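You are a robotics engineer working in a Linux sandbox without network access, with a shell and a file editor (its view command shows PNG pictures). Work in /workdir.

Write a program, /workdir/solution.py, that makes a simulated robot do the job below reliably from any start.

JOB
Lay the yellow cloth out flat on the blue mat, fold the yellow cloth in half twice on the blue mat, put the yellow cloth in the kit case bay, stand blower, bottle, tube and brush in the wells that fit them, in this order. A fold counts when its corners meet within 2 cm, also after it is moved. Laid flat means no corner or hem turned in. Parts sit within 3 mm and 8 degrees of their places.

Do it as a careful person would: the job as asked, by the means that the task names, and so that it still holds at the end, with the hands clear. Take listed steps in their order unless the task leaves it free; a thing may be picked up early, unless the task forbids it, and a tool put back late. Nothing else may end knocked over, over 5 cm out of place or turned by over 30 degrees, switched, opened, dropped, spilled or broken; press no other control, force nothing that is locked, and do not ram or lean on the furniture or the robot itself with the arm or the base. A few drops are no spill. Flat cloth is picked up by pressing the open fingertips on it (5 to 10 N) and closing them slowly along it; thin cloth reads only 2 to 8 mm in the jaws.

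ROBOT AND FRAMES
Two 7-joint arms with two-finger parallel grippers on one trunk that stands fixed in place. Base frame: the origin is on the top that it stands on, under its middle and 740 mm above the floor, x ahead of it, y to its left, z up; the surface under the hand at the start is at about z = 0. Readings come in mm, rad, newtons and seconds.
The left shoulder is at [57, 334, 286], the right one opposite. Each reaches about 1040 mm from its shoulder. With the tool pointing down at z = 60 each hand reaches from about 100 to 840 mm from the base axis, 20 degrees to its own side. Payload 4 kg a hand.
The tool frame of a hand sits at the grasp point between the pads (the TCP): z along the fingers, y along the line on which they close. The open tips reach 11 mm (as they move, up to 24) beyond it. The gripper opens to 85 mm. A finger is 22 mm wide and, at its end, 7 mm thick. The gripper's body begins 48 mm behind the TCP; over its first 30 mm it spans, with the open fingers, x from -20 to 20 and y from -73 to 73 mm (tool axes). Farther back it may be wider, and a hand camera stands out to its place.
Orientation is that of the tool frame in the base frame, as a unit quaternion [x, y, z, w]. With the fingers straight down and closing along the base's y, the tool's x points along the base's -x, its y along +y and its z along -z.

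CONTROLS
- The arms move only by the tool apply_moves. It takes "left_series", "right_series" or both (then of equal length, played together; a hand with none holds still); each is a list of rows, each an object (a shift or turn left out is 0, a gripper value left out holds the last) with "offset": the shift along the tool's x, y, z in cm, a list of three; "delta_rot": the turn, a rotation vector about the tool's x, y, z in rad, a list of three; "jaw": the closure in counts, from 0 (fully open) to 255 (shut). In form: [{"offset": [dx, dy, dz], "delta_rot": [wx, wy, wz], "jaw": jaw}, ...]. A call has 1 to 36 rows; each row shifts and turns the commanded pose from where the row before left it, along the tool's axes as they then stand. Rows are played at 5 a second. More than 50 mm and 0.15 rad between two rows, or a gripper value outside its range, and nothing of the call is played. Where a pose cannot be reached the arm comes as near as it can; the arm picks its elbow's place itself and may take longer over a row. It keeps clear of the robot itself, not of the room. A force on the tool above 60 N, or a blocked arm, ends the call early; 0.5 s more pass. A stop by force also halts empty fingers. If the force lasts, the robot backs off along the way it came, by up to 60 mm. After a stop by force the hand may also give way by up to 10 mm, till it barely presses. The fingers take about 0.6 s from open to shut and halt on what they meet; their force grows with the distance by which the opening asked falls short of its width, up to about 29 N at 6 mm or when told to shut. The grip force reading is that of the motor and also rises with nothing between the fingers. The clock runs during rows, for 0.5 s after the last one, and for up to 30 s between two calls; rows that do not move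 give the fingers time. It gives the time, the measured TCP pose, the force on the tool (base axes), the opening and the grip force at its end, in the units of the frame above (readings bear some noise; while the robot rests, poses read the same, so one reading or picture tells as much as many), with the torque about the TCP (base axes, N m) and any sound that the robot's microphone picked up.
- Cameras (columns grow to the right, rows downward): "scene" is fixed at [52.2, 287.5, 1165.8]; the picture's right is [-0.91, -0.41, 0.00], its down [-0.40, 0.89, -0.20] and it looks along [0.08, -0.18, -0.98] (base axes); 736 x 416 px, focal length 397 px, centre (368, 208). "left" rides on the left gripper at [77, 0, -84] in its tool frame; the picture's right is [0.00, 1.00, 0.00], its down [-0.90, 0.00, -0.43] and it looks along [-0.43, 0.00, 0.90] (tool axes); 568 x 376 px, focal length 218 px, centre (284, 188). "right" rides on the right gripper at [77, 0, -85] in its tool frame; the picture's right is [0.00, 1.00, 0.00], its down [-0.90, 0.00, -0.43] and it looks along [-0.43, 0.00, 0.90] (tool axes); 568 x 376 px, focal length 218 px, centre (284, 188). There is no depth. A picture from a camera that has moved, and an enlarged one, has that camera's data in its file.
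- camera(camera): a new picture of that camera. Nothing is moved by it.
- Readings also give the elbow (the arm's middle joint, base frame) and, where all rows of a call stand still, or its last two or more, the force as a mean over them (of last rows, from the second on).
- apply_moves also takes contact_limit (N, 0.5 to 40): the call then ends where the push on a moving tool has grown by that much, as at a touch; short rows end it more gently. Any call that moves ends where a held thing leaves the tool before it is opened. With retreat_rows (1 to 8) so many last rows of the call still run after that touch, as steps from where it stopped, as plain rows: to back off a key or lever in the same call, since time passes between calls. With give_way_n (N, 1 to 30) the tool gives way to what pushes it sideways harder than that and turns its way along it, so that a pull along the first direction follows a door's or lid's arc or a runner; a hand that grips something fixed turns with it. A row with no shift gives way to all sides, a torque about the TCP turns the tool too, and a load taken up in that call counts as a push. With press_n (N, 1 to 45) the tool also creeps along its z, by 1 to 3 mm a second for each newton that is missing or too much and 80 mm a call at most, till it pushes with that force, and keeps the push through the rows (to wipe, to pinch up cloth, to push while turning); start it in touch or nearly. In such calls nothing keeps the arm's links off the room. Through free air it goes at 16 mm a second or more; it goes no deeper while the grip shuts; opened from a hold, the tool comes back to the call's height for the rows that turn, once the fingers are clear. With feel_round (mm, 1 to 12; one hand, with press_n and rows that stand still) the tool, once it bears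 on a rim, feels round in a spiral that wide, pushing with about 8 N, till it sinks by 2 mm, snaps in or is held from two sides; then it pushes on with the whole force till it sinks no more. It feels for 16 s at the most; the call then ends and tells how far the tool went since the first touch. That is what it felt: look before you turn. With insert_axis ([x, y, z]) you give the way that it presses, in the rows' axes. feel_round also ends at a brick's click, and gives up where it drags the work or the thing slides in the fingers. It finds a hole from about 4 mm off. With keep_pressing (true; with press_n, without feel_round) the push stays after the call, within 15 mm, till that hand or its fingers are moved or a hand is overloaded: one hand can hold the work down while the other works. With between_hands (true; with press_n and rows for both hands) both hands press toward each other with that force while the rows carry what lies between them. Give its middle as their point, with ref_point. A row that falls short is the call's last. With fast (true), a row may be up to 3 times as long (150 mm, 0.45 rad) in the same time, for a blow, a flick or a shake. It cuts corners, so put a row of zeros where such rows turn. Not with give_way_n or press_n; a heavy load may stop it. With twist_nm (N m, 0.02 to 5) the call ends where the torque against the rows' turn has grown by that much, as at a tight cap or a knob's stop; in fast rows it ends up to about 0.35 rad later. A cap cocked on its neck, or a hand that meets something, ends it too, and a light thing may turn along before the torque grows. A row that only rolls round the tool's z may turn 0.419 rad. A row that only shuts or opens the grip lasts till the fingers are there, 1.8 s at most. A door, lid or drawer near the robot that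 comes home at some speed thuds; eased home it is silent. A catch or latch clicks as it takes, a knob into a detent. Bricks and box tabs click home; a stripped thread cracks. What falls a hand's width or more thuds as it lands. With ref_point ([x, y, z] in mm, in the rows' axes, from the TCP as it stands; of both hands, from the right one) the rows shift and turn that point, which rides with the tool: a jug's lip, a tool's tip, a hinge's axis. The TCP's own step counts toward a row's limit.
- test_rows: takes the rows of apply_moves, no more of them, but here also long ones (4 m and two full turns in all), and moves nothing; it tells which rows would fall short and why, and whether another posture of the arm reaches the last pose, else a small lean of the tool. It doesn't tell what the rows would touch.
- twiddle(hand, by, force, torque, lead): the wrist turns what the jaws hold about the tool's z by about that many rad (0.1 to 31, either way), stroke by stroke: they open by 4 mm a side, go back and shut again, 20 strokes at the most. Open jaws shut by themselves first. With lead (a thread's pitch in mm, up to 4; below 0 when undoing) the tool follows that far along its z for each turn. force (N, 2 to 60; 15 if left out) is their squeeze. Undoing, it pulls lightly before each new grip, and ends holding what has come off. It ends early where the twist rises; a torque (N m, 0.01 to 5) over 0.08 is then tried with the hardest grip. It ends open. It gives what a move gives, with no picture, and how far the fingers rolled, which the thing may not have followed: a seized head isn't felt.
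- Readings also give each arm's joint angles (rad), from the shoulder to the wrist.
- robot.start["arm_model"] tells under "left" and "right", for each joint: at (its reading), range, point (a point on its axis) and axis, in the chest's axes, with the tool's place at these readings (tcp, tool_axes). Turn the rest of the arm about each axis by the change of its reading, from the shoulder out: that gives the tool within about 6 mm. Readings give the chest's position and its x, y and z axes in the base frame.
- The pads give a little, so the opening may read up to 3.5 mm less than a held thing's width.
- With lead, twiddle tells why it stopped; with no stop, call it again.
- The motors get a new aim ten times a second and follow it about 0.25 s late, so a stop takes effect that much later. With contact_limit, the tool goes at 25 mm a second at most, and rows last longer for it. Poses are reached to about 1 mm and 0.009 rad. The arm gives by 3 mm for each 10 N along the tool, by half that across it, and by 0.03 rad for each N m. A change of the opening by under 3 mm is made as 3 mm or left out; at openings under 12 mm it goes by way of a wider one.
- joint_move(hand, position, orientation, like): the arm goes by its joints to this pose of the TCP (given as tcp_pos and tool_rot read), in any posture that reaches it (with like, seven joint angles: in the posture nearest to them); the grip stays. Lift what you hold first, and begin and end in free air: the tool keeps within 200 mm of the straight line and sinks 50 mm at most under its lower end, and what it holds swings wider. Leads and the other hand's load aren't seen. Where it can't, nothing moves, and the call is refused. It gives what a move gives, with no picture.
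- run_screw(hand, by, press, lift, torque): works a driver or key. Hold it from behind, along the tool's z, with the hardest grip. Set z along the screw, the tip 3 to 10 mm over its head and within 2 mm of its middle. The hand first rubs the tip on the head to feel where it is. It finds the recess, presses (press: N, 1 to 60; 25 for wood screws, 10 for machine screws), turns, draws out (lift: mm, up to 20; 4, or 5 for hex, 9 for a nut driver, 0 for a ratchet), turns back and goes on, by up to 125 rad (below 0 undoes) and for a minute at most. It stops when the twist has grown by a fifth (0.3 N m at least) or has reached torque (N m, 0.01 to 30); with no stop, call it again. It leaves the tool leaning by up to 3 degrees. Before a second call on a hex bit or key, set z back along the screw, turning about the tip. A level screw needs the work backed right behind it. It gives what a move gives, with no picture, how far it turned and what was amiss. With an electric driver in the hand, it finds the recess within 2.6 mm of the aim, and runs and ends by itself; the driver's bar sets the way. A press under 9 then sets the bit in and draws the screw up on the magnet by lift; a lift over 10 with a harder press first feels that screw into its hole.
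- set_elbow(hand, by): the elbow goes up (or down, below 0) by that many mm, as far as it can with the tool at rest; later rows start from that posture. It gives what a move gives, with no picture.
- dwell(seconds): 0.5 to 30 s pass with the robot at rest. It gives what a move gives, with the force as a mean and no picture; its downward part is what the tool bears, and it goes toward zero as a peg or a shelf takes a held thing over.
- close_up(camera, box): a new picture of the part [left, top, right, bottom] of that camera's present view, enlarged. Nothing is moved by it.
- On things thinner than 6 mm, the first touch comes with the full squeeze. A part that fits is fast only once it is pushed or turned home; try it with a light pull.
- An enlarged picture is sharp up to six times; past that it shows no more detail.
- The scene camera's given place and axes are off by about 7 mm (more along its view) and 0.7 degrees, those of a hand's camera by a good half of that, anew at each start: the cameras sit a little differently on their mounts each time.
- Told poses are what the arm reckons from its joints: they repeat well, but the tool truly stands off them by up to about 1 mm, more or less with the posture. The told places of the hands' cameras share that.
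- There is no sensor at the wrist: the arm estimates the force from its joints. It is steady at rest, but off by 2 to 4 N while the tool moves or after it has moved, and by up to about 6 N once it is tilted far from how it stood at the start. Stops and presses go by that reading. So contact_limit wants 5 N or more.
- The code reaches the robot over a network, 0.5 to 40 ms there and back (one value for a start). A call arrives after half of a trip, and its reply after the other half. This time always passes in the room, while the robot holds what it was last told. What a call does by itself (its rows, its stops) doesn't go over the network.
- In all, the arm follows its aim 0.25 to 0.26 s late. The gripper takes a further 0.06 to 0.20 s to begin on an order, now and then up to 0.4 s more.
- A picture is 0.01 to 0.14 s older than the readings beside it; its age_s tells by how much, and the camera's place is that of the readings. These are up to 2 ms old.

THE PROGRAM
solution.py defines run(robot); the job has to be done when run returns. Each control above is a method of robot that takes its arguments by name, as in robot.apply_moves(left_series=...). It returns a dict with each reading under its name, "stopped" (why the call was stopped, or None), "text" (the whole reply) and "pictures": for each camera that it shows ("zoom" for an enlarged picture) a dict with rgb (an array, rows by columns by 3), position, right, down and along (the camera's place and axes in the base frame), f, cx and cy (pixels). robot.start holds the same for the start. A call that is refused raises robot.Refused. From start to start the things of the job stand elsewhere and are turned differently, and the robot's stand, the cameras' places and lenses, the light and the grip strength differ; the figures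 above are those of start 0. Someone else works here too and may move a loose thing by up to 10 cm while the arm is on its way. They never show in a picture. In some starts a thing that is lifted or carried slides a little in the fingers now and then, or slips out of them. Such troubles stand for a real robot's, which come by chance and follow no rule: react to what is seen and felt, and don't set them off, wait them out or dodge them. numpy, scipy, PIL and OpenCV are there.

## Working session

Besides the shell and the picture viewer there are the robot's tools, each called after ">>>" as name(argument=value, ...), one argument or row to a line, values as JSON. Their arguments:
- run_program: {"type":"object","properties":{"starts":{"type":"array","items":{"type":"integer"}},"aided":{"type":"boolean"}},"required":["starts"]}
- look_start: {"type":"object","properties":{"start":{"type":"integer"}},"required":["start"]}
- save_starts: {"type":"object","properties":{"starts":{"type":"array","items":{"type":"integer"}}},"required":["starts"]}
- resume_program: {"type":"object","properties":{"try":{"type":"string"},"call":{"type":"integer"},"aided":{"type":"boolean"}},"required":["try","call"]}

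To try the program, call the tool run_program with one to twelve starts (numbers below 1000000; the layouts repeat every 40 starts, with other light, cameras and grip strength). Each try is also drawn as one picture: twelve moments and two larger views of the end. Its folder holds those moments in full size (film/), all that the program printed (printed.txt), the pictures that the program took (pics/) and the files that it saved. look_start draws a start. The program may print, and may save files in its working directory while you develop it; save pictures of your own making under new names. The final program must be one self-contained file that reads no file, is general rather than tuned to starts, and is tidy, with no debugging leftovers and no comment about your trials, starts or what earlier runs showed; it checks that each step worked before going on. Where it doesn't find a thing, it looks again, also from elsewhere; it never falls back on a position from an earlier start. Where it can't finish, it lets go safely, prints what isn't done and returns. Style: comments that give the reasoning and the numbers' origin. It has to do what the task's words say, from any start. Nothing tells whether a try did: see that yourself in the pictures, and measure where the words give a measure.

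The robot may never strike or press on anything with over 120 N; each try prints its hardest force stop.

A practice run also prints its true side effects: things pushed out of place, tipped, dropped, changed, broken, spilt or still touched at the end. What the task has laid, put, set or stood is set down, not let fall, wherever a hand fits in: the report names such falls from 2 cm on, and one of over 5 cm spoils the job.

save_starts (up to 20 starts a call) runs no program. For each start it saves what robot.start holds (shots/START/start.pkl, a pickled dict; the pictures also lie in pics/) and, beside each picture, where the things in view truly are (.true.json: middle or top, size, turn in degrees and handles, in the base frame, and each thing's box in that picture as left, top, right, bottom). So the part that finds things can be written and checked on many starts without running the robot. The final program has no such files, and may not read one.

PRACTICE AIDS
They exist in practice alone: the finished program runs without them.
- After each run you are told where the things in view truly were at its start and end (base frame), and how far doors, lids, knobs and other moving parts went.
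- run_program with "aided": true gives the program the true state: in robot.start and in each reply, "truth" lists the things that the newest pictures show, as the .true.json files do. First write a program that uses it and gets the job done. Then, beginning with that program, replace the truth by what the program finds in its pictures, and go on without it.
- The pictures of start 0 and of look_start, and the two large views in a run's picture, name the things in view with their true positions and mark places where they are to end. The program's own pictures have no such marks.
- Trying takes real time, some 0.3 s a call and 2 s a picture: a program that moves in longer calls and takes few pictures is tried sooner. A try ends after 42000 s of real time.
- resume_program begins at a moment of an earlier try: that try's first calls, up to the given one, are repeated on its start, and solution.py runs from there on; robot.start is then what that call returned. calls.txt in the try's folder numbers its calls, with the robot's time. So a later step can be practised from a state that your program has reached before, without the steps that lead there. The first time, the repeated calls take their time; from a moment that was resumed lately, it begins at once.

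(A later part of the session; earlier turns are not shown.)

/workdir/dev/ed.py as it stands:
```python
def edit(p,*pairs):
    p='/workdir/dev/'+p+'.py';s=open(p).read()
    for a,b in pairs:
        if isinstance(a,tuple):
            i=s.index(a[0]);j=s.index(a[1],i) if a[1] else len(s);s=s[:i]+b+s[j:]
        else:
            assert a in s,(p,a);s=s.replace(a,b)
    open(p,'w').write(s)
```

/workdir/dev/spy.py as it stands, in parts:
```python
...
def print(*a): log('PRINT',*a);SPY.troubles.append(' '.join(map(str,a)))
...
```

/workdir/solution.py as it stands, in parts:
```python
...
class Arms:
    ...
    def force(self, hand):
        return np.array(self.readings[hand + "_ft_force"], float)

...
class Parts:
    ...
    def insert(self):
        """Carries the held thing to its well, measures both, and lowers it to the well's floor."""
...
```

```bash
cd /workdir/dev; cat vision.py
```

```text
# ---------------------------------------------------------------- cameras


class View:
    """A picture with its camera. mount corrects the told place (mm) and axes (rad), in the camera's axes."""

    def __init__(self, camera, picture, mount, mat_hue=None):
        self.camera, self.picture, self.mat_hue = camera, picture, mat_hue
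        told = np.column_stack([picture["right"], picture["down"], picture["along"]])
        self.axes = told @ Rotation.from_rotvec(mount[3:]).as_matrix()
        self.position = picture["position"] + told @ mount[:3]
        self.f, self.centre = picture["f"], np.array([picture["cx"], picture["cy"]])
        self.size = np.array(picture["rgb"].shape[1::-1])

    def project(self, points):
        local = (np.asarray(points, float) - self.position) @ self.axes
        return self.centre + self.f * local[..., :2] / np.maximum(local[..., 2:], 1.0)

    def on_plane(self, pixels, z):
        flat = (np.asarray(pixels, float) - self.centre) / self.f
        rays = at_height(flat, 1.0) @ self.axes.T
        return (self.position + rays * (z - self.position[2]) / rays[..., 2:])[..., :2]

    def shows(self, points):
        pixels = self.project(points)
        return np.all((pixels > 1) & (pixels < self.size - 1), axis=-1)

    def clear_of_hand(self, points, gap=0.28):
        """Whether the fingers leave these points in sight. As slopes off the camera's axis, their
        tips begin 0.11 to 0.16 below it, and fully open they stand 0.28 to either side."""
        slopes = (self.project(points) - self.centre) / self.f
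        return (slopes[..., 1] < 0.09) | (np.abs(slopes[..., 0]) < gap) & (slopes[..., 1] < 0.65)

    def sample(self, layer, points):
        """A layer's values at a 2-D array of points in the room; 0 outside the picture."""
        pixels = (self.project(points) - 0.5).astype(np.float32)
        return cv2.remap(layer.astype(np.float32), pixels[..., 0], pixels[..., 1], cv2.INTER_LINEAR)

    @cached_property
    def rgb(self):
        return cv2.GaussianBlur(self.picture["rgb"].astype(np.float32), (0, 0), 0.6)

    @cached_property
    def whiteness(self):
        """The weakest channel: high on white and pale grey alone, low on all colours and on black."""
        return self.rgb.min(axis=2)

    @cached_property
    def hsv(self):
        return cv2.split(cv2.cvtColor(self.rgb / 255, cv2.COLOR_RGB2HSV))

    @cached_property
    def blue(self):
        hue, saturation, value = self.hsv
        return (hue > 190) & (hue < 250) & (saturation > 0.27) & (value > 0.07)

    @cached_property
    def colours(self):
        """Masks by hue, which holds under any light. The mat's own brightness parts pale from dark,
        and the bottle's cap is 8 degrees of hue off the mat."""
        hue, saturation, value = self.hsv
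        lit, mat = value > 0.07, self.blue & (hue < (self.mat_hue or 215) + 5)
        level = np.median(value[mat]) if mat.sum() > 2000 else 0.55
        blue = self.blue & (value > 0.3 * level)
        return {"blue": blue,
                "cap": blue & ~mat,
                "yellow": (hue > 35) & (hue < 80) & (saturation > 0.33) & lit,
                "deep yellow": (hue > 35) & (hue < 70) & (saturation > 0.53) & lit,  # leaves out cardboard
                "red": ((hue > 335) | (hue < 11)) & (saturation > 0.45) & lit,
                "orange": (hue > 5) & (hue < 34) & (saturation > 0.5) & lit,
                "green": (hue > 110) & (hue < 185) & (saturation > 0.4) & lit,
                "pale": (saturation < 0.27) & (value > 0.45 * level),
                "dark": ~blue & (value < 0.7 * level) & ((saturation < 0.45) | (value < 0.15))}


class Eyes:
    """Takes pictures, and keeps each camera's correction."""

    def __init__(self, robot, arms):
        self.robot, self.arms = robot, arms
        self.mounts = {hand: np.zeros(6) for hand in HANDS}
        self.first = robot.start["pictures"]
        self.first_pose = {hand: arms.pose(hand) for hand in HANDS}
        self.mat_hues = {}

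    def view(self, camera, picture):
        return View(camera, picture, self.mounts[camera], self.mat_hues.get(camera))

    def expected(self, camera):
        """The camera's present geometry, without a new picture: a hand's camera rides with the tool."""
        picture = dict(self.first[camera])
        then, now = self.first_pose[camera], self.arms.pose(camera)
        turn = now.axes @ then.axes.T
        picture.update({axis: turn @ picture[axis] for axis in ("right", "down", "along")},
                       position=now.pos + turn @ (picture["position"] - then.pos))
        return self.view(camera, picture)

    def look(self, camera, points=None):
        """A new picture; with points, enlarged to what it takes to show them."""
        if points is not None:
            whole = self.expected(camera)
            pixels = whole.project(np.reshape(points, (-1, 3)))
            low, high = (np.clip(bound, 0, whole.size) for bound in (pixels.min(axis=0), pixels.max(axis=0)))
            share = max(np.max((high - low) / whole.size), 1 / 6)  # no more detail past six times
            if share < 0.9:
                half = share * whole.size / 2
                middle = np.clip((low + high) / 2, half, whole.size - half)
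                box = [int(round(edge)) for edge in (*(middle - half), *(middle + half))]
                return self.view(camera, self.robot.close_up(camera=camera, box=box)["pictures"]["zoom"])
        view = self.view(camera, self.robot.camera(camera=camera)["pictures"][camera])
        if camera not in self.mat_hues and view.blue.mean() > 0.1:
            view.mat_hue = self.mat_hues[camera] = float(np.median(view.hsv[0][view.blue]))
        return view


def grid(low, high, pitch):
    """Points over a rectangle of the table, as rows along x by columns along y."""
    return np.stack(np.meshgrid(*(np.arange(a, b, pitch) for a, b in zip(low, high)), indexing="ij"), axis=-1)


def box_round(centre, half, low, high):
    """The eight corners of an upright box."""
    return np.array([at_height(centre[:2] + np.array(signs) * half, z)
                     for signs in itertools.product((-1, 1), repeat=2) for z in (low, high)])


# ---------------------------------------------------------------- the kit case and the mat

# Measured in rectified close-ups, from the case's middle, with x pointing from the wells to the bay.
CASE_HALF = np.array([148.0, 115.0])
CASE_TOP, CASE_FLOOR = 28.0, 4.0
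STRIP_MIDDLE, STRIP_HALF = np.array([-112.0, 0.0]), np.array([32.0, 111.0])
BAY_MIDDLE, BAY_HALF = np.array([32.0, 0.0]), np.array([110.0, 109.0])
RIM_Z = 26.7  # the foot of a well's chamfer, which is the edge that shows
WELLS = {"blower": (-80.0, 20.2), "bottle": (-14.5, 15.7), "tube": (39.0, 11.7), "brush": (85.0, 8.7)}  # y, radius


@dataclass(frozen=True, eq=False)
class Case:
    centre: np.ndarray
    turn: float

    @property
    def axes(self):
        return np.array([heading(self.turn), heading(self.turn + 90)])

    def place(self, local):
        return self.centre + np.asarray(local) @ self.axes

    def local(self, xy):
        return (np.asarray(xy)[..., :2] - self.centre) @ self.axes.T

    def well(self, name):
        return self.place([STRIP_MIDDLE[0], WELLS[name][0]])

    def in_bay(self, xy, margin=0.0):
        return bool(np.all(np.abs(self.local(xy) - BAY_MIDDLE) < BAY_HALF - margin))

    def ground(self, xy):
        """The height of what a thing rests on there: the mat, the folded cloth in the bay, or the case's top."""
        if self.in_bay(xy):
            return CASE_FLOOR + 5
        return CASE_TOP if np.all(np.abs(self.local(xy)) < CASE_HALF) else 0.0

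    def outline(self):
        return self.place(CASE_HALF * [[1, 1], [-1, 1], [-1, -1], [1, -1]])

    def strip_box(self, margin=25.0):
        return at_height(self.place(STRIP_MIDDLE + (STRIP_HALF + margin) * [[1, 1], [-1, 1], [-1, -1], [1, -1]]),
                         CASE_TOP)


def match_case(view, turns=range(-60, 61, 4)):
    """The case, to a few mm, by matching its pale strip with the four dark wells; and the match (0 to 1)."""
    pitch, reach = 3.0, 135.0
    points = grid((-60, -400), (660, 720), pitch)
    plan = view.sample(view.whiteness, at_height(points, CASE_TOP))
    best = (None, 0.0)
    for turn in turns:
        local = Case(np.zeros(2), turn).local(grid((-reach, -reach), (reach + 1, reach + 1), pitch))
        pale = np.all(np.abs(local) < STRIP_HALF, axis=-1)
        for y, radius in WELLS.values():
            pale &= np.linalg.norm(local - [0, y], axis=-1) > radius
        used = np.all(np.abs(local) < STRIP_HALF + [25, 5], axis=-1).astype(np.float32)
        pattern = used * (pale - pale.sum() / used.sum()).astype(np.float32)
        total, squares, product = (cv2.matchTemplate(image, kernel, cv2.TM_CCORR)
                                   for image, kernel in ((plan, used), (plan ** 2, used), (plan, pattern)))
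        spread = np.maximum(squares - total ** 2 / used.sum(), 100.0 * used.sum())  # a floor of 10 grey levels
        scores = product / np.sqrt(spread * np.sum(pattern ** 2))
        peak = np.unravel_index(np.argmax(scores), scores.shape)
        if scores[peak] > best[1]:
            best = (Case(points[peak] + reach - STRIP_MIDDLE[0] * heading(turn), turn), float(scores[peak]))
    return best


def measure_well(view, guess, radius):
    """The middle of an empty well near guess, from its rim; None if most of the rim doesn't show."""
    rays = heading(np.arange(0, 360, 7.5)).T
    centre = np.array(guess, float)
    for play in (8.0, 3.5):
        radii = np.arange(radius + play, radius - play, -0.1)
        points = at_height(centre + rays[:, None] * radii[:, None], RIM_Z)
        profiles = ndimage.gaussian_filter1d(view.sample(view.whiteness, points), 3, axis=1)
        level = np.percentile(profiles[:, 0], 75)
        rim = []
        for ray, profile, seen in zip(rays, profiles, view.shows(points).all(axis=1)):
            # Coming from the pale top, the rim is the steepest place of the first clear fall.
            fallen = np.flatnonzero(profile < 0.75 * profile[0])
            if seen and profile[0] > 0.7 * level and len(fallen):
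                near = slice(max(fallen[0] - 10, 0), fallen[0] + 10)
                rim.append(centre + ray * radii[near][np.argmin(np.gradient(profile)[near])])
        if len(rim) < len(rays) / 2:
            return None
        fit = least_squares(lambda c: np.linalg.norm(rim - c[:2], axis=1) - c[2], [*centre, radius],
                            loss="cauchy", f_scale=0.3)
        centre = fit.x[:2]
    round_enough = np.sum(np.abs(fit.fun) < 0.7) > 0.6 * len(rays) and abs(fit.x[2] - radius) < 1.2 + 0.04 * radius
    return centre if round_enough else None


def measure_wells(view, case, names=WELLS):
    found = {name: measure_well(view, case.well(name), WELLS[name][1]) for name in names}
    return {name: centre for name, centre in found.items() if centre is not None}


def fit_case(case, wells):
    """The case moved onto the measured wells; one well alone leaves its turn as it was."""
    def misfit(x):
        trial = Case(x[:2], x[2])
        return np.concatenate([trial.well(name) - centre for name, centre in wells.items()]
                              + [[0.05 * (x[2] - case.turn)]])
    x = least_squares(misfit, [*case.centre, case.turn]).x
    return Case(x[:2], x[2])


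def mat_border(view, axis):
    """Points where the blue ends at the mat's white border: its far edge (axis 0) or right edge (axis 1)."""
    out, across = (np.arange(300.0, 800.0, 0.5), np.arange(-300.0, 200.0, 20.0)) if axis == 0 else \
                  (np.arange(-150.0, -650.0, -0.5), np.arange(150.0, 470.0, 15.0))
    points = np.stack(np.meshgrid(out, across), axis=-1)[..., ::1 - 2 * axis]
    blue, white = (view.sample(layer, at_height(points, 0)) for layer in (view.colours["blue"], view.whiteness))
    seen, border = view.shows(at_height(points, 0)), []
    for line in range(len(across)):
        # The mat's edge has 15 mm of blue before it and something brighter right behind it.
        solid = np.flatnonzero(ndimage.minimum_filter1d(blue[line], 30, origin=14) > 0.5)
        if len(solid) and solid[-1] + 14 < len(out) and seen[line, solid[-1] + 14]:
            near = slice(solid[-1] - 8, solid[-1] + 14)
            low, high = white[line, near].min(), white[line, near].max()
            if high > 1.4 * low:
                border.append(points[line, near][np.argmax(white[line, near] > (low + high) / 2)])
    return np.reshape(border, (-1, 2))


def calibrate(eyes, views, case):
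    """Corrects the cameras so that all views agree on the wells and on the mat's two free edges.
    Returns the case and the mat's far x and right y."""
    # The stated errors of place (mm) and axes (rad) hold back what the views don't settle.
    doubt = np.array([4.0] * 3 + [0.007] * 3)
    borders = [[mat_border(view, axis) for axis in (0, 1)] for view in views]
    edges = []
    for axis in (0, 1):
        # Things that stand before an edge give stray points; the edge is where most points agree.
        places = np.concatenate([pair[axis][:, axis] for pair in borders])
        backing = np.sum(np.abs(places[:, None] - places) < 6, axis=1)
        if backing.max(initial=0) < 8:
            raise Trouble("the edges of the blue mat weren't found")
        edges.append(places[np.argmax(backing)])
    sightings = []
    for view, pair in zip(views, borders):
        rough, match = match_case(view, [case.turn + more for more in (-2, 0, 2)])
        wells = measure_wells(view, rough) if match > 0.5 else {}
        pair = [pair[axis][np.abs(pair[axis][:, axis] - edges[axis]) < 14] for axis in (0, 1)]
        sightings.append((view, list(wells), view.project(at_height(np.reshape(list(wells.values()), (-1, 2)), RIM_Z)),
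                          [view.project(at_height(border, 0)) for border in pair]))
    for hand in HANDS:
        if not any(view.camera == hand and len(names) >= 3 for view, names, _, _ in sightings):
            raise Trouble(f"the {hand} camera didn't find the wells")

    def misfit(x):
        mounts, trial = dict(zip(HANDS, x[:12].reshape(2, 6) * doubt)), Case(x[12:14], x[14])
        normals, errors = Case(np.zeros(2), x[17]).axes, [x[:12]]
        for old, names, wells, borders in sightings:
            view = View(old.camera, old.picture, mounts[old.camera])
            # Weighted so that a well counts as 0.7 mm off (the arm's own error), a whole edge as 1 mm.
            truly = np.reshape([trial.well(name) for name in names], (-1, 2))
            errors.append((view.on_plane(wells, RIM_Z) - truly).ravel() / 0.7)
            errors += [(view.on_plane(borders[axis], 0) @ normals[axis] - x[15 + axis]) / 3.0 for axis in (0, 1)]
        return np.concatenate(errors)

    start = np.concatenate([np.zeros(12), case.centre, [case.turn], edges, [0.0]])
    x = least_squares(misfit, least_squares(misfit, start).x, loss="cauchy", f_scale=1.5).x
    eyes.mounts = dict(zip(HANDS, x[:12].reshape(2, 6) * doubt))
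    return Case(x[12:14], x[14]), x[15], x[16]


# ---------------------------------------------------------------- blower, bottle, tube and brush

# Each is a stack of cones, measured in side views: (lower z, radius, upper z, radius, colour).
SHAPES = {
    "blower": [(0, 19, 24, 19, "red"), (24, 19, 33, 23, "red"), (33, 23, 46, 25, "red"), (46, 25, 58, 22.5, "red"),
               (58, 22.5, 68, 17, "red"), (68, 17, 75, 7, "red"), (75, 6, 84, 4.5, "dark"), (84, 3, 116, 1.8, "dark")],
    "bottle": [(0, 15, 57, 15, "pale"), (57, 15, 60, 12.5, "pale"), (60, 9, 80, 9, "cap")],
    "tube": [(0, 11, 66, 11, "green"), (66, 12, 80, 12, "pale")],
    "brush": [(0, 8, 46, 8, "orange"), (46, 6.5, 54, 6.5, "pale"), (54, 5.5, 66, 6.5, "dark"), (66, 6.5, 74, 4, "dark")],
}
RING = heading(np.arange(0, 360, 15)).T
BY_CASE = ("dark", "pale")  # the colours that surround a thing at the case


@dataclass(frozen=True, eq=False)
class Thing:
    name: str
    foot: np.ndarray
    axis: np.ndarray

    @property
    def height(self):
        return SHAPES[self.name][-1][2]

    @property
    def radius(self):
        return max(cone[1] for cone in SHAPES[self.name])

    @property
    def upright(self):
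        return self.axis[2] > np.cos(np.radians(20))

    def point(self, height):
        return self.foot + height * self.axis

    @cached_property
    def rims(self):
        """Points round the lower and upper end of each of its cones."""
        across = unit(np.cross(self.axis, [0.6, 0.48, 0.64]))  # any direction off its axis will do
        ring = RING @ [across, np.cross(self.axis, across)]
        return np.array([np.vstack([self.point(z0) + r0 * ring, self.point(z1) + r1 * ring])
                         for z0, r0, z1, r1, _ in SHAPES[self.name]])

    @cached_property
    def balls(self):
        """Balls that fill it, and points on its rims."""
        heights = np.arange(4.0, self.height, 8.0)
        profile = np.reshape([cone[:4] for cone in SHAPES[self.name]], (-1, 2)).T
        radii = np.minimum(np.interp(heights, *profile), np.minimum(heights, self.height - heights))
        rims = self.rims[:, ::3].reshape(-1, 3)
        return np.vstack([self.foot + heights[:, None] * self.axis, rims]), np.append(radii, np.zeros(len(rims)))

    def box(self, margin):
        middle = self.point(self.height / 2)
        half = self.radius + margin + np.abs(self.axis[:2]) * self.height / 2
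        return box_round(middle, half, self.foot[2] - 10, self.point(self.height)[2] + 10)


def standing(name, xy, z=0.0):
    return Thing(name, at_height(xy, z), UP)


def lying(name, middle, pointing, z=0.0):
    """A thing on its side. The blower's bulb lifts its axis: 6 mm over the 46 from its foot."""
    slope = 6 / 46 if name == "blower" else 0.0
    axis = unit(at_height(heading(pointing), slope))
    return Thing(name, at_height(middle - 40 * axis[:2], z + SHAPES[name][0][1]), axis)


def agreement(view, thing, around_too=("dark",)):
    """How well the thing, drawn into the view, covers its colours and no more: up to 1. Some colours
    may be found around it too: fingers and shadows are dark, and the wells' strip is pale."""
    cones, outlines = SHAPES[thing.name], view.project(thing.rims) - 0.5
    eye = (view.position - thing.foot) @ thing.axis
    far_first = sorted(range(len(cones)), key=lambda i: -abs((cones[i][0] + cones[i][2]) / 2 - eye))
    rim = int(np.clip(3.0 * view.f / np.linalg.norm(thing.point(40) - view.position), 2, 12))  # 3 mm
    low = np.maximum(outlines.min(axis=(0, 1)).astype(int) - rim, 0)
    high = np.minimum(outlines.max(axis=(0, 1)).astype(int) + rim + 2, view.size)
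    if np.any(high - low < 2 * rim + 2):
        return 0.0
    drawn = np.zeros((high - low)[::-1], np.uint8)
    colours = list(dict.fromkeys(cone[4] for cone in cones))
    for i in far_first:
        hull = cv2.convexHull(np.round((outlines[i] - low) * 16).astype(np.int32))
        cv2.fillConvexPoly(drawn, hull, 1 + colours.index(cones[i][4]), shift=4)
    window = np.s_[low[1]:high[1], low[0]:high[0]]
    score = 0.0
    for label, colour in enumerate(colours, 1):
        mask, part = view.colours[colour][window], drawn == label
        around = (cv2.dilate(part.astype(np.uint8), np.ones((2 * rim + 1,) * 2, np.uint8)) > 0) & (drawn == 0)
        spill = mask[around].mean() if around.any() and colour not in around_too else 0.0
        if colour == "green" and np.sum(mask & part) > 0.15 * part.sum():  # the tube wears a white label
            mask = mask | view.colours["pale"][window]
        score += np.sum(mask & part) - spill * part.sum()
    area = cv2.contourArea(cv2.convexHull(outlines.reshape(-1, 2).astype(np.float32)))
    return score / max(np.count_nonzero(drawn), 0.7 * area, 1.0)


def refine(views, make, start, steps, rounds=5, result=None, around_too=("dark",)):
    """Climbs from start, with steps that halve each round, to the x whose thing make(x) the views
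    agree with best. Returns that thing, or result(x), and the agreement."""
    def score(x):
        thing = make(x)
        return sum(agreement(view, thing, around_too) for view in views) / len(views)
    x, best = np.array(start, float), score(np.array(start, float))
    for halving in range(rounds):
        moves = np.vstack([np.diag(steps), -np.diag(steps)]) / 2 ** halving
        for _ in range(8):
            scores = [score(x + move) for move in moves]
            if max(scores) <= best:
                break
            x, best = x + moves[np.argmax(scores)], max(scores)
    return (result or make)(x), best


def in_well(view, name, well):
    """Whether the view shows the thing in its well. A free fit would slide off onto the pale strip, so only
    the well's own place is tried. The bottle is as pale as that strip, but it hides the dark hole."""
    places = grid(well - 2, well + 3, 2.0).reshape(-1, 2)
    hole = view.sample(view.colours["dark"], at_height(well + WELLS[name][1] / 2 * RING[None], CASE_TOP))
    return hole.mean() < 0.7 and max(agreement(view, standing(name, place, CASE_FLOOR), BY_CASE) for place in places) > 0.6


def candidates(view, name, low, high):
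    """Places inside the rectangle at which the view has a patch of the thing's telling colours."""
    marks = {"blower": [("red", 42)], "bottle": [("pale", 35), ("cap", 72)],
             "tube": [("green", 30), ("pale", 76)], "brush": [("orange", 28)]}[name]
    places = []
    for colour, z in marks:
        inside = np.zeros(view.size[::-1], np.uint8)
        rectangle = grid(low, np.add(high, 1), 20.0).reshape(-1, 2)
        seen = rectangle[view.shows(at_height(rectangle, z))]
        if len(seen) < 3:
            continue
        cv2.fillConvexPoly(inside, cv2.convexHull(view.project(at_height(seen, z)).astype(np.int32)), 1)
        _, _, stats, middles = cv2.connectedComponentsWithStats(view.colours[colour] * inside)
        spots = view.on_plane(middles[1:] + 0.5, z)
        depth = (at_height(spots, z) - view.position) @ view.axes[:, 2]
        areas = stats[1:, cv2.CC_STAT_AREA] * (depth / view.f) ** 2  # mm2
        places += [spots[i] for i in np.argsort(-areas) if 40 < areas[i] < 9000][:4]
    return places


def find_thing(views, name, low, high, ground):
    """The thing, standing or fallen, inside the rectangle, and how well the two best views agree with it."""
    def rated(thing):
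        scores = sorted(agreement(view, thing) for view in views if view.shows(thing.point(40)))
        return (float(np.mean(scores[-2:])) if scores else 0.0), thing

    def best_of(trials, make, steps):
        results = []
        for x in sorted(trials, key=lambda x: -rated(make(x))[0])[:3]:
            showing = [view for view in views if view.shows(make(x).point(40))]
            if showing:
                results.append(rated(refine(showing, make, x, steps, rounds=4)[0]))
        return max(results, key=lambda result: result[0], default=(0.0, None))

    places = [place for view in views for place in candidates(view, name, low, high)]
    score, thing = best_of(places, lambda x: standing(name, x, ground(x)), [6.0, 6.0])
    if score < 0.7:
        trials = [(*place, pointing) for place in places for pointing in range(0, 360, 45)]
        fallen = best_of(trials, lambda x: lying(name, x[:2], x[2], ground(x)), [10.0, 10.0, 20.0])
        if fallen[0] > score + 0.05:
            score, thing = fallen
    return thing, score
```

```bash
cd /workdir/dev; cat outline.py hang.py
```

```text
# ---------------------------------------------------------------- the cloth's outline

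CLOTH = 310.0  # its side, measured when it lies flat


@dataclass(frozen=True, eq=False)
class Edge:
    """A straight stretch of the outline, with the cloth on its left."""
    start: np.ndarray
    end: np.ndarray

    @property
    def length(self):
        return float(np.linalg.norm(self.end - self.start))

    @property
    def along(self):
        return unit(self.end - self.start)

    @property
    def inward(self):
        return left_of(self.along)

    @property
    def middle(self):
        return (self.start + self.end) / 2


@dataclass(frozen=True, eq=False)
class Corner:
    """Where two straight stretches meet; gap is how far the outline stays short of that point."""
    tip: np.ndarray
    before: Edge
    after: Edge
    gap: float

    @property
    def angle(self):
        return 180.0 - wrap(bearing(self.after.along) - bearing(self.before.along))

    @property
    def inward(self):
        return unit(self.after.along - self.before.along)


def fit_line(points):
    middle = points.mean(axis=0)
    along = np.linalg.svd(points - middle, full_matrices=False)[2][0]
    return middle, along * np.sign(along @ (points[-1] - points[0]))


def meeting(first, second):
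    """Where two lines, each a point and a direction, cross."""
    (p, u), (q, v) = first, second
    return p + u * ((q - p) @ left_of(v)) / (u @ left_of(v) or 1e-9)


def largest_patch(cover):
    """The largest patch of a plan with 1 mm cells, and its border: anticlockwise, a point each mm."""
    labels, count = ndimage.label(ndimage.binary_opening(cover > 0.5))
    areas = np.bincount(labels.ravel())[1:]
    if count == 0 or areas.max() < 1500:
        raise Trouble("the yellow cloth wasn't found")
    mask = ndimage.binary_fill_holes(labels == 1 + np.argmax(areas))
    contours, _ = cv2.findContours(mask.astype(np.uint8), cv2.RETR_EXTERNAL, cv2.CHAIN_APPROX_NONE)
    line = ndimage.gaussian_filter1d(max(contours, key=len)[:, 0, ::-1].astype(float), 1.5, axis=0, mode="wrap")
    if cv2.contourArea(line.astype(np.float32), oriented=True) < 0:
        line = line[::-1]
    line = np.vstack([line, line[:1]])
    way = np.concatenate([[0], np.cumsum(np.linalg.norm(np.diff(line, axis=0), axis=1))])
    return mask, np.column_stack([np.interp(np.arange(0, way[-1], 1.0), way, line[:, axis]) for axis in (0, 1)])


def bends_of(line):
    """How far a border turns outward at each point, between the 12 mm before and the 12 mm after."""
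    back, ahead = line - np.roll(line, 12, axis=0), np.roll(line, -12, axis=0) - line
    return wrap(np.degrees(np.arctan2(ahead[:, 1], ahead[:, 0]) - np.arctan2(back[:, 1], back[:, 0])))


def sharp_bends(line):
    bend = bends_of(line)
    return np.flatnonzero((bend > 35) & (bend == ndimage.maximum_filter1d(bend, 21, mode="wrap")))


class Outline:
    """The cloth's footprint. Raised folds seem to cover more than they do, each view in another
    direction, so a spot counts only if all views that show it are yellow there."""

    def __init__(self, views, low, high, z=1.0):
        points = at_height(grid(low, high, 1.0), z)
        seen = np.array([view.shows(points) & view.clear_of_hand(points) for view in views])
        yellow = np.array([view.sample(view.colours["yellow"], points) for view in views])
        self.mask, line = largest_patch(np.where(seen, yellow, 1.0).min(axis=0) * seen.any(axis=0))
        self.views, self.low, self.z, self.area = views, np.array(low, float), z, float(self.mask.sum())
        self.line, self.middle = self.low + line, self.low + np.argwhere(self.mask).mean(axis=0)

    def covers(self, xy):
        cells = np.round(np.asarray(xy) - self.low).astype(int)
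        inside = np.all((cells >= 0) & (cells < self.mask.shape), axis=-1)
        cells = np.clip(cells, 0, np.array(self.mask.shape) - 1)
        return inside & self.mask[cells[..., 0], cells[..., 1]]

    def run_from(self, index, way, play=1.0):
        """The outline from a tip on, forward (way 1) or back (-1), for as long as it is straight."""
        points = self.line[(index + way * np.arange(5, 340)) % len(self.line)]
        for count in range(16, len(points), 4):
            middle, along = fit_line(points[:count])
            if np.abs((points[:count] - middle) @ left_of(along)).max() > play * (1.5 + 0.015 * count):
                return points[:max(count - int(9 * play), 12)]
        return points

    def rim(self, point, inward):
        """How far inward of this point the cloth begins, over the width of a finger."""
        depths = np.arange(-14, 15)
        spots = point + np.arange(-8, 9, 4)[:, None, None] * left_of(inward) + depths[:, None] * inward
        return float(np.median(depths[0] - 0.5 + np.sum(~self.covers(spots), axis=1)))

    @cached_property
    def corners(self):
        """The outline's sharp outward bends."""
        corners = []
        for index in sharp_bends(self.line):
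            runs = [self.run_from(index, way) for way in (-1, 1)]
            # Near the tip an edge is followed more closely than by the line through all of it.
            before, after = (fit_line(run[:40]) for run in runs)
            if abs(before[1] @ left_of(after[1])) > 0.3:
                tip = meeting(before, after)
                corners.append(Corner(tip, Edge(runs[0][-1], tip), Edge(tip, runs[1][-1]),
                                      float(np.linalg.norm(self.line - tip, axis=1).min())))
        return corners

    def stray(self, edge):
        """How far the outline strays from a straight edge."""
        return cdist(np.linspace(edge.start, edge.end, 40), self.line).min(axis=1).max()

    @property
    def square_corners(self):
        return [corner for corner in self.corners if abs(corner.angle - 90) < 20 and corner.gap < 7
                and min(corner.before.length, corner.after.length) > 25]

    @cached_property
    def hems(self):
        """Whole sides of the cloth that lie free between two square corners, each with its flaws in mm."""
        hems = []
        for first, second in itertools.permutations(self.square_corners, 2):
            edge = Edge(first.tip, second.tip)
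            if (abs(edge.length - CLOTH) < 25 and self.stray(edge) < 25
                    and min(first.after.along @ edge.along, second.before.along @ edge.along) > 0.93):
                hems.append((edge, abs(edge.length - CLOTH) + first.gap + second.gap
                             + (abs(first.angle - 90) + abs(second.angle - 90)) / 2))
        return hems

    @cached_property
    def hem_parts(self):
        """The fairly straight stretches that begin at a square corner."""
        parts = []
        for corner in self.square_corners:
            index = np.argmin(np.linalg.norm(self.line - corner.tip, axis=1))
            parts += [Edge(self.run_from(index, -1, 2)[-1], corner.tip), Edge(corner.tip, self.run_from(index, 1, 2)[-1])]
        return parts

    @cached_property
    def sides(self):
        """The four straight lines that fit the outline best, as edges in anticlockwise order."""
        box = cv2.boxPoints(cv2.minAreaRect(self.line.astype(np.float32))).astype(float)
        box = box[np.argsort([bearing(point - self.middle) for point in box])]
        ends = [int(np.argmin(np.linalg.norm(self.line - point, axis=1))) for point in box]
        lines = []
        for first, last in zip(ends, np.roll(ends, -1)):
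            count = (last - first) % len(self.line)
            lines.append(fit_line(np.roll(self.line, -first, axis=0)[count // 12:max(count - count // 12, 2)]))
        tips = [meeting(lines[i - 1], lines[i]) for i in range(4)]
        return [Edge(tips[i - 1], tips[i]) for i in range(4)]

    @property
    def tips(self):
        """The outline's outermost points toward where its sides meet."""
        return np.array([self.line[np.argmax(self.line @ (side.start - self.middle))] for side in self.sides])

    @property
    def side_pairs(self):
        """The lengths of the opposite sides."""
        return [(self.sides[first].length, self.sides[first + 2].length) for first in (0, 1)]

    @cached_property
    def ears(self):
        """Where two sides meet but the cloth's corner is turned in. The outline then stays far short of
        that point, or it has two bends of about 45 degrees; a corner that lies flat has one of 55 to 90."""
        ears, bends = [], bends_of(self.line)
        for index, edge in enumerate(self.sides):
            gaps = np.linalg.norm(self.line - edge.start, axis=1)
            if gaps.min() > 12.5 or bends[gaps < gaps.min() + 14].max() < 54:
                ears.append(Corner(edge.start, self.sides[index - 1], edge, float(gaps.min())))
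        return ears

    def side(self, outward):
        """The side that faces this way."""
        return min(self.sides, key=lambda edge: edge.inward @ heading(outward))

    def shift_in(self, view, point):
        """How far the cloth round this point has shifted in a new, closer view; None if it isn't there."""
        half, play = 30, 14
        near = grid(point - half, point + half + 0.5, 1.0)
        wide = at_height(grid(point - half - play, point + half + play + 0.5, 1.0), self.z)
        seen = (view.shows(wide) & view.clear_of_hand(wide, 0.08)).astype(np.float32)
        signs = seen * (2 * view.sample(view.colours["yellow"], wide) - 1)
        known = (2.0 * self.covers(near) - 1).astype(np.float32)
        agree = (cv2.matchTemplate(signs, known, cv2.TM_CCORR)
                 / np.maximum(cv2.matchTemplate(seen, np.ones_like(known), cv2.TM_CCORR), 0.4 * known.size))
        shifts = grid((-play, -play), (play + 1, play + 1), 1.0)
        best = np.unravel_index(np.argmax(agree - 0.002 * np.linalg.norm(shifts, axis=-1)), agree.shape)
        log('shift', R0(shifts[best]), round(float(agree[best]), 2))
        return shifts[best] if agree[best] > 0.7 and np.abs(shifts[best]).max() < play else None
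# ---------------------------------------------------------------- the hanging cloth


def turned(points, angle):
    """Points turned about the upright through the origin."""
    return np.asarray(points) @ Rotation.from_euler("z", angle, degrees=True).as_matrix().T


@dataclass(frozen=True, eq=False)
class Tip:
    """A corner or a fold's end that juts out of the hanging cloth. seen is about the number of views
    whose outlines bend there; facing is the bearing in which it juts."""
    point: np.ndarray
    seen: float
    facing: float

    @property
    def distance(self):
        return float(np.linalg.norm(self.point))

    @property
    def promise(self):
        """A tip about one side's length from the grip lies on a hem near the next corner. One that
        juts out far hangs alone; near the axis two corners often hang together like a shut book."""
        return min(self.seen, 5) + np.linalg.norm(self.point[:2]) / 25 - abs(self.distance - 290) / 22


class Drape:
    """The hanging cloth, from side views at several turns of the holding hand. Its points count
    from the grip, and stand as they do at yaw 0."""
    LOW, HIGH = np.array([-150.0, -450.0]), np.array([150.0, -110.0])  # of the upright plane that a view is drawn on

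    def __init__(self, grip, views):
        self.eye, self.across, self.outside, self.bends = {}, {}, {}, {}
        for yaw, view in views.items():
            self.eye[yaw] = turned(view.position - grip, -yaw)
            self.across[yaw] = unit(np.cross(UP, self.eye[yaw]))
            plane = grip + turned(self.from_plane(yaw, grid(self.LOW, self.HIGH, 1.0)), yaw)
            mask, line = largest_patch(view.sample(view.colours["deep yellow"], plane))
            self.outside[yaw] = ndimage.distance_transform_edt(view.shows(plane) & ~mask)
            # The outline also bends where the picture's border cuts it.
            bends, inside = line[sharp_bends(line)], ndimage.binary_erosion(view.shows(plane), iterations=12)
            self.bends[yaw] = self.LOW + bends[inside[tuple(bends.astype(int).T)]]

    def from_plane(self, yaw, spots):
        return spots[..., :1] * self.across[yaw] + spots[..., 1:] * UP

    def on_plane(self, yaw, points):
        eye = self.eye[yaw]
        rays, normal = points - eye, unit(eye * [1, 1, 0])
        return (eye - rays * (eye @ normal) / (rays @ normal)[..., None]) @ np.array([self.across[yaw], UP]).T

    def misses(self, points):
        """In how many views these points lie off the cloth; 4 mm are allowed for its swaying."""
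        gaps = [ndimage.map_coordinates(outside, (self.on_plane(yaw, points) - self.LOW).T, order=1, mode="nearest")
                for yaw, outside in self.outside.items()]
        return np.clip((np.array(gaps) - 4) / 8, 0, 1).sum(axis=0)

    def facing(self, point):
        """Away from the cloth that hangs just above this point."""
        near = grid((-36, -36), (37, 37), 3.0).reshape(-1, 2)
        near = near[np.linalg.norm(near, axis=1) < 36]
        weights = np.exp(-2 * self.misses(point + at_height(near, 20)))
        return bearing(-weights @ near)

    @cached_property
    def tips(self):
        """Each bend of an outline is followed along its line of sight to where most other views bend too."""
        found = []
        for yaw, bends in self.bends.items():
            for spot in self.from_plane(yaw, bends):
                points = spot + np.arange(-90, 91, 2)[:, None] * unit(spot - self.eye[yaw])
                seen = sum(np.exp(-(cdist(self.on_plane(other, points), self.bends[other]).min(axis=1) / 9) ** 2)
                           for other in self.bends if len(self.bends[other])) - self.misses(points)
                found.append((seen.max(), points[np.argmax(seen)]))
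        tips = []
        for seen, point in sorted(found, key=lambda pair: -pair[0]):
            if seen > 1.5 and all(np.linalg.norm(point - tip.point) > 25 for tip in tips):
                tips.append(Tip(point, float(seen), self.facing(point)))
        return tips
```

```bash
cd /workdir; grep -l "Error" runs/0[56]*/log.txt runs/0[56]*/printed.txt | head; grep -h "Error" runs/0[3-6]*/log.txt | sort | uniq -c | head; cat dev/devrun.py; grep -n "force(" dev/{core,cloth,parts,spy,survey,lib3,devrun}.py
```

```text
job=run
@guarded
def run(r):
    global STOP
    STOP=lambda c:r.clock>(820 if c.stage==0 else 1100) and c.stage!=4
    job(r)
dev/core.py:227:    def force(self, hand):
dev/parts.py:395:        log('seated', R0(self.hold.thing(self.arms.pose(hand)).foot - at_height(well, 0), 1), R0(self.arms.force(hand)))
dev/parts.py:407:            log('entered', round(z), R0(self.arms.force(hand)))
dev/lib3.py:16:    log('F',[R0(a.force(h)) for h in poses],[R0(a.readings[h+'_wrist_torque'],2) for h in poses],'z',R0([(a.pose(h).pos+tip_reach(opening)*a.pose(h).axes[:,2]-tips_of(poses[h]))[2] for h in poses],2),'lean',[R0(a.pose(h).lean-poses[h].lean,2) for h in poses])
```

```bash
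cd /workdir/dev; cat > /tmp/e.py <<'EOF'
import sys; sys.path.insert(0,'/workdir/dev')
from ed import edit
edit('core',('''    def force(self, hand):
        return np.array(self.readings[hand + "_ft_force"], float)

''',''))
edit('parts',(", 1), R0(self.arms.force(hand)))",", 1))"),("round(z), R0(self.arms.force(hand)))","round(z))"))
import re
s=open('vision.py').read()
s=re.sub(r'\btrials\b','guesses',s); s=re.sub(r'\btrial\b','moved',s)
open('vision.py','w').write(s)
EOF
python3 /tmp/e.py; grep -n -E "moved|guesses" vision.py; cd ..; ./final; python3 /tmp/chk.py | grep -v "unused local"; python3 -c "import solution; print('ok')"; awk 'length>140{print FILENAME": "FNR": "length}' solution.py; cp solution.py dev/final_v065.py
```

```text
227:    """The case moved onto the measured wells; one well alone leaves its turn as it was."""
229:        moved = Case(x[:2], x[2])
230:        return np.concatenate([moved.well(name) - centre for name, centre in wells.items()]
280:        mounts, moved = dict(zip(HANDS, x[:12].reshape(2, 6) * doubt)), Case(x[12:14], x[14])
285:            truly = np.reshape([moved.well(name) for name in names], (-1, 2))
445:    def best_of(guesses, make, steps):
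447:        for x in sorted(guesses, key=lambda x: -rated(make(x))[0])[:3]:
456:        guesses = [(*place, pointing) for place in places for pointing in range(0, 360, 45)]
457:        fallen = best_of(guesses, lambda x: lying(name, x[:2], x[2], ground(x)), [10.0, 10.0, 20.0])
2450 lines
152 10
ok
solution.py: 1483: 141
solution.py: 1514: 143
solution.py: 1542: 146
solution.py: 1734: 146
solution.py: 1749: 141
solution.py: 1789: 141
solution.py: 1851: 152
solution.py: 1855: 146
solution.py: 1892: 142
solution.py: 1922: 142
```

```bash
cd /workdir; awk 'length>134{print FNR": "$0}' solution.py
```

```text
1454:             take = next((leans for leans in LEANS if fits(poses_at(0, leans)) and fits(shifted(poses_at(0, leans), -marks[0].slide))), None)
1483:         down = ((0, hang - 70), (55, hang - 95), (150, 0.42 * hang)) if outward else ((0, hang), (40, hang - 14), (0.42 * hang, 0.72 * hang))
1514:             poses = spaced({hand: pose.moved(shifts[hand] + mark.point - marks["left"].point) for hand, pose in way.poses[0].items()}, -nearer)
1532:             return outline.hems + [(edge, 60 + (CLOTH - edge.length) / 3) for edge in outline.hem_parts if 120 < edge.length < CLOTH - 25]
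1541:         sides = [(Edge(side.start + cut(side.start) * side.along, side.end - cut(side.end) * side.along), 25) for side in outline.sides]
1542:         return [(edge, flaws + 2 * abs(CLOTH - edge.length) + 25 * (eared(edge.start) + eared(edge.end))) for edge, flaws in outline.hems + sides]
1558:                         plans.append((flaws + tucks_stay + way.cost / 4 + self.random.uniform(0, 6 * self.spreads), number, way, outward))
1734:             stations += [up + share * (top - up) + turned(points - start, share * swing) for share in np.linspace(0, 1, int(abs(swing) / 25) + 3)]
1749:                 # The ridge stands up between the fingers. The rear ones tip it over by its top, since at its foot they would drag the strip.
1789:         """A strip buckles when it is pushed lengthwise. So it is drawn by a ridge of its top layer, and the crease takes the other along."""
1811:         self.arms.go(Step(behind(20, 12, lie), speed=100), Step(behind(20, 0.5, lie), speed=30), Step(behind(-by, 0.5, last), speed=35),
1845:                      Step(rows=1), *shutting, Step(rows=2), Step(abreast((self.brink - 2, y), span - 2, 30, 26), speed=60), Step(rows=2))
1851:         return y, span - 2, {hand: max(seen[hand][0] - self.brink, self.overhang - 3) + 6 for hand in HANDS}  # the far finger draws some in as it rises
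1855:         way = [abreast(edge - short * heading(turn), span, self.floor(edge) + z, 5, turn) for short, z in ((42, 60), (38, 20), (12, 7), (12, 60))]
1892:         self.arms.go(Step(abreast((self.brink - 5, y), span, 60, 20), speed=80), Step(abreast((self.brink - 10, y), span, 200, 5), speed=130),
1922:         self.arms.go(Step(abreast((self.brink - 5, y), span, 50, 20), speed=70), Step(abreast((self.brink - 30, y), span, 130, 8), speed=100),
2109:                         for station in np.linspace(old, new, int(np.ceil(np.max(np.abs(new - old) / (22, 22, 10, 10)))), endpoint=False)]
2297:             waiting = sorted(filter(self.in_the_way, self.site.things.values()), key=lambda thing: (thing.name != "blower", thing.foot[1]))
2346:             well = measure_well(site.eyes.look(hand, box_round(guess, WELLS[name][1] + 14, CASE_TOP, CASE_TOP)), guess, WELLS[name][1])
2355:         self.arms.go(*(Step({hand: self.hold.standing_at(at_height(well, z), place[1])}, speed=60) for z in (LEVELS[1], CASE_TOP + 6)))
```

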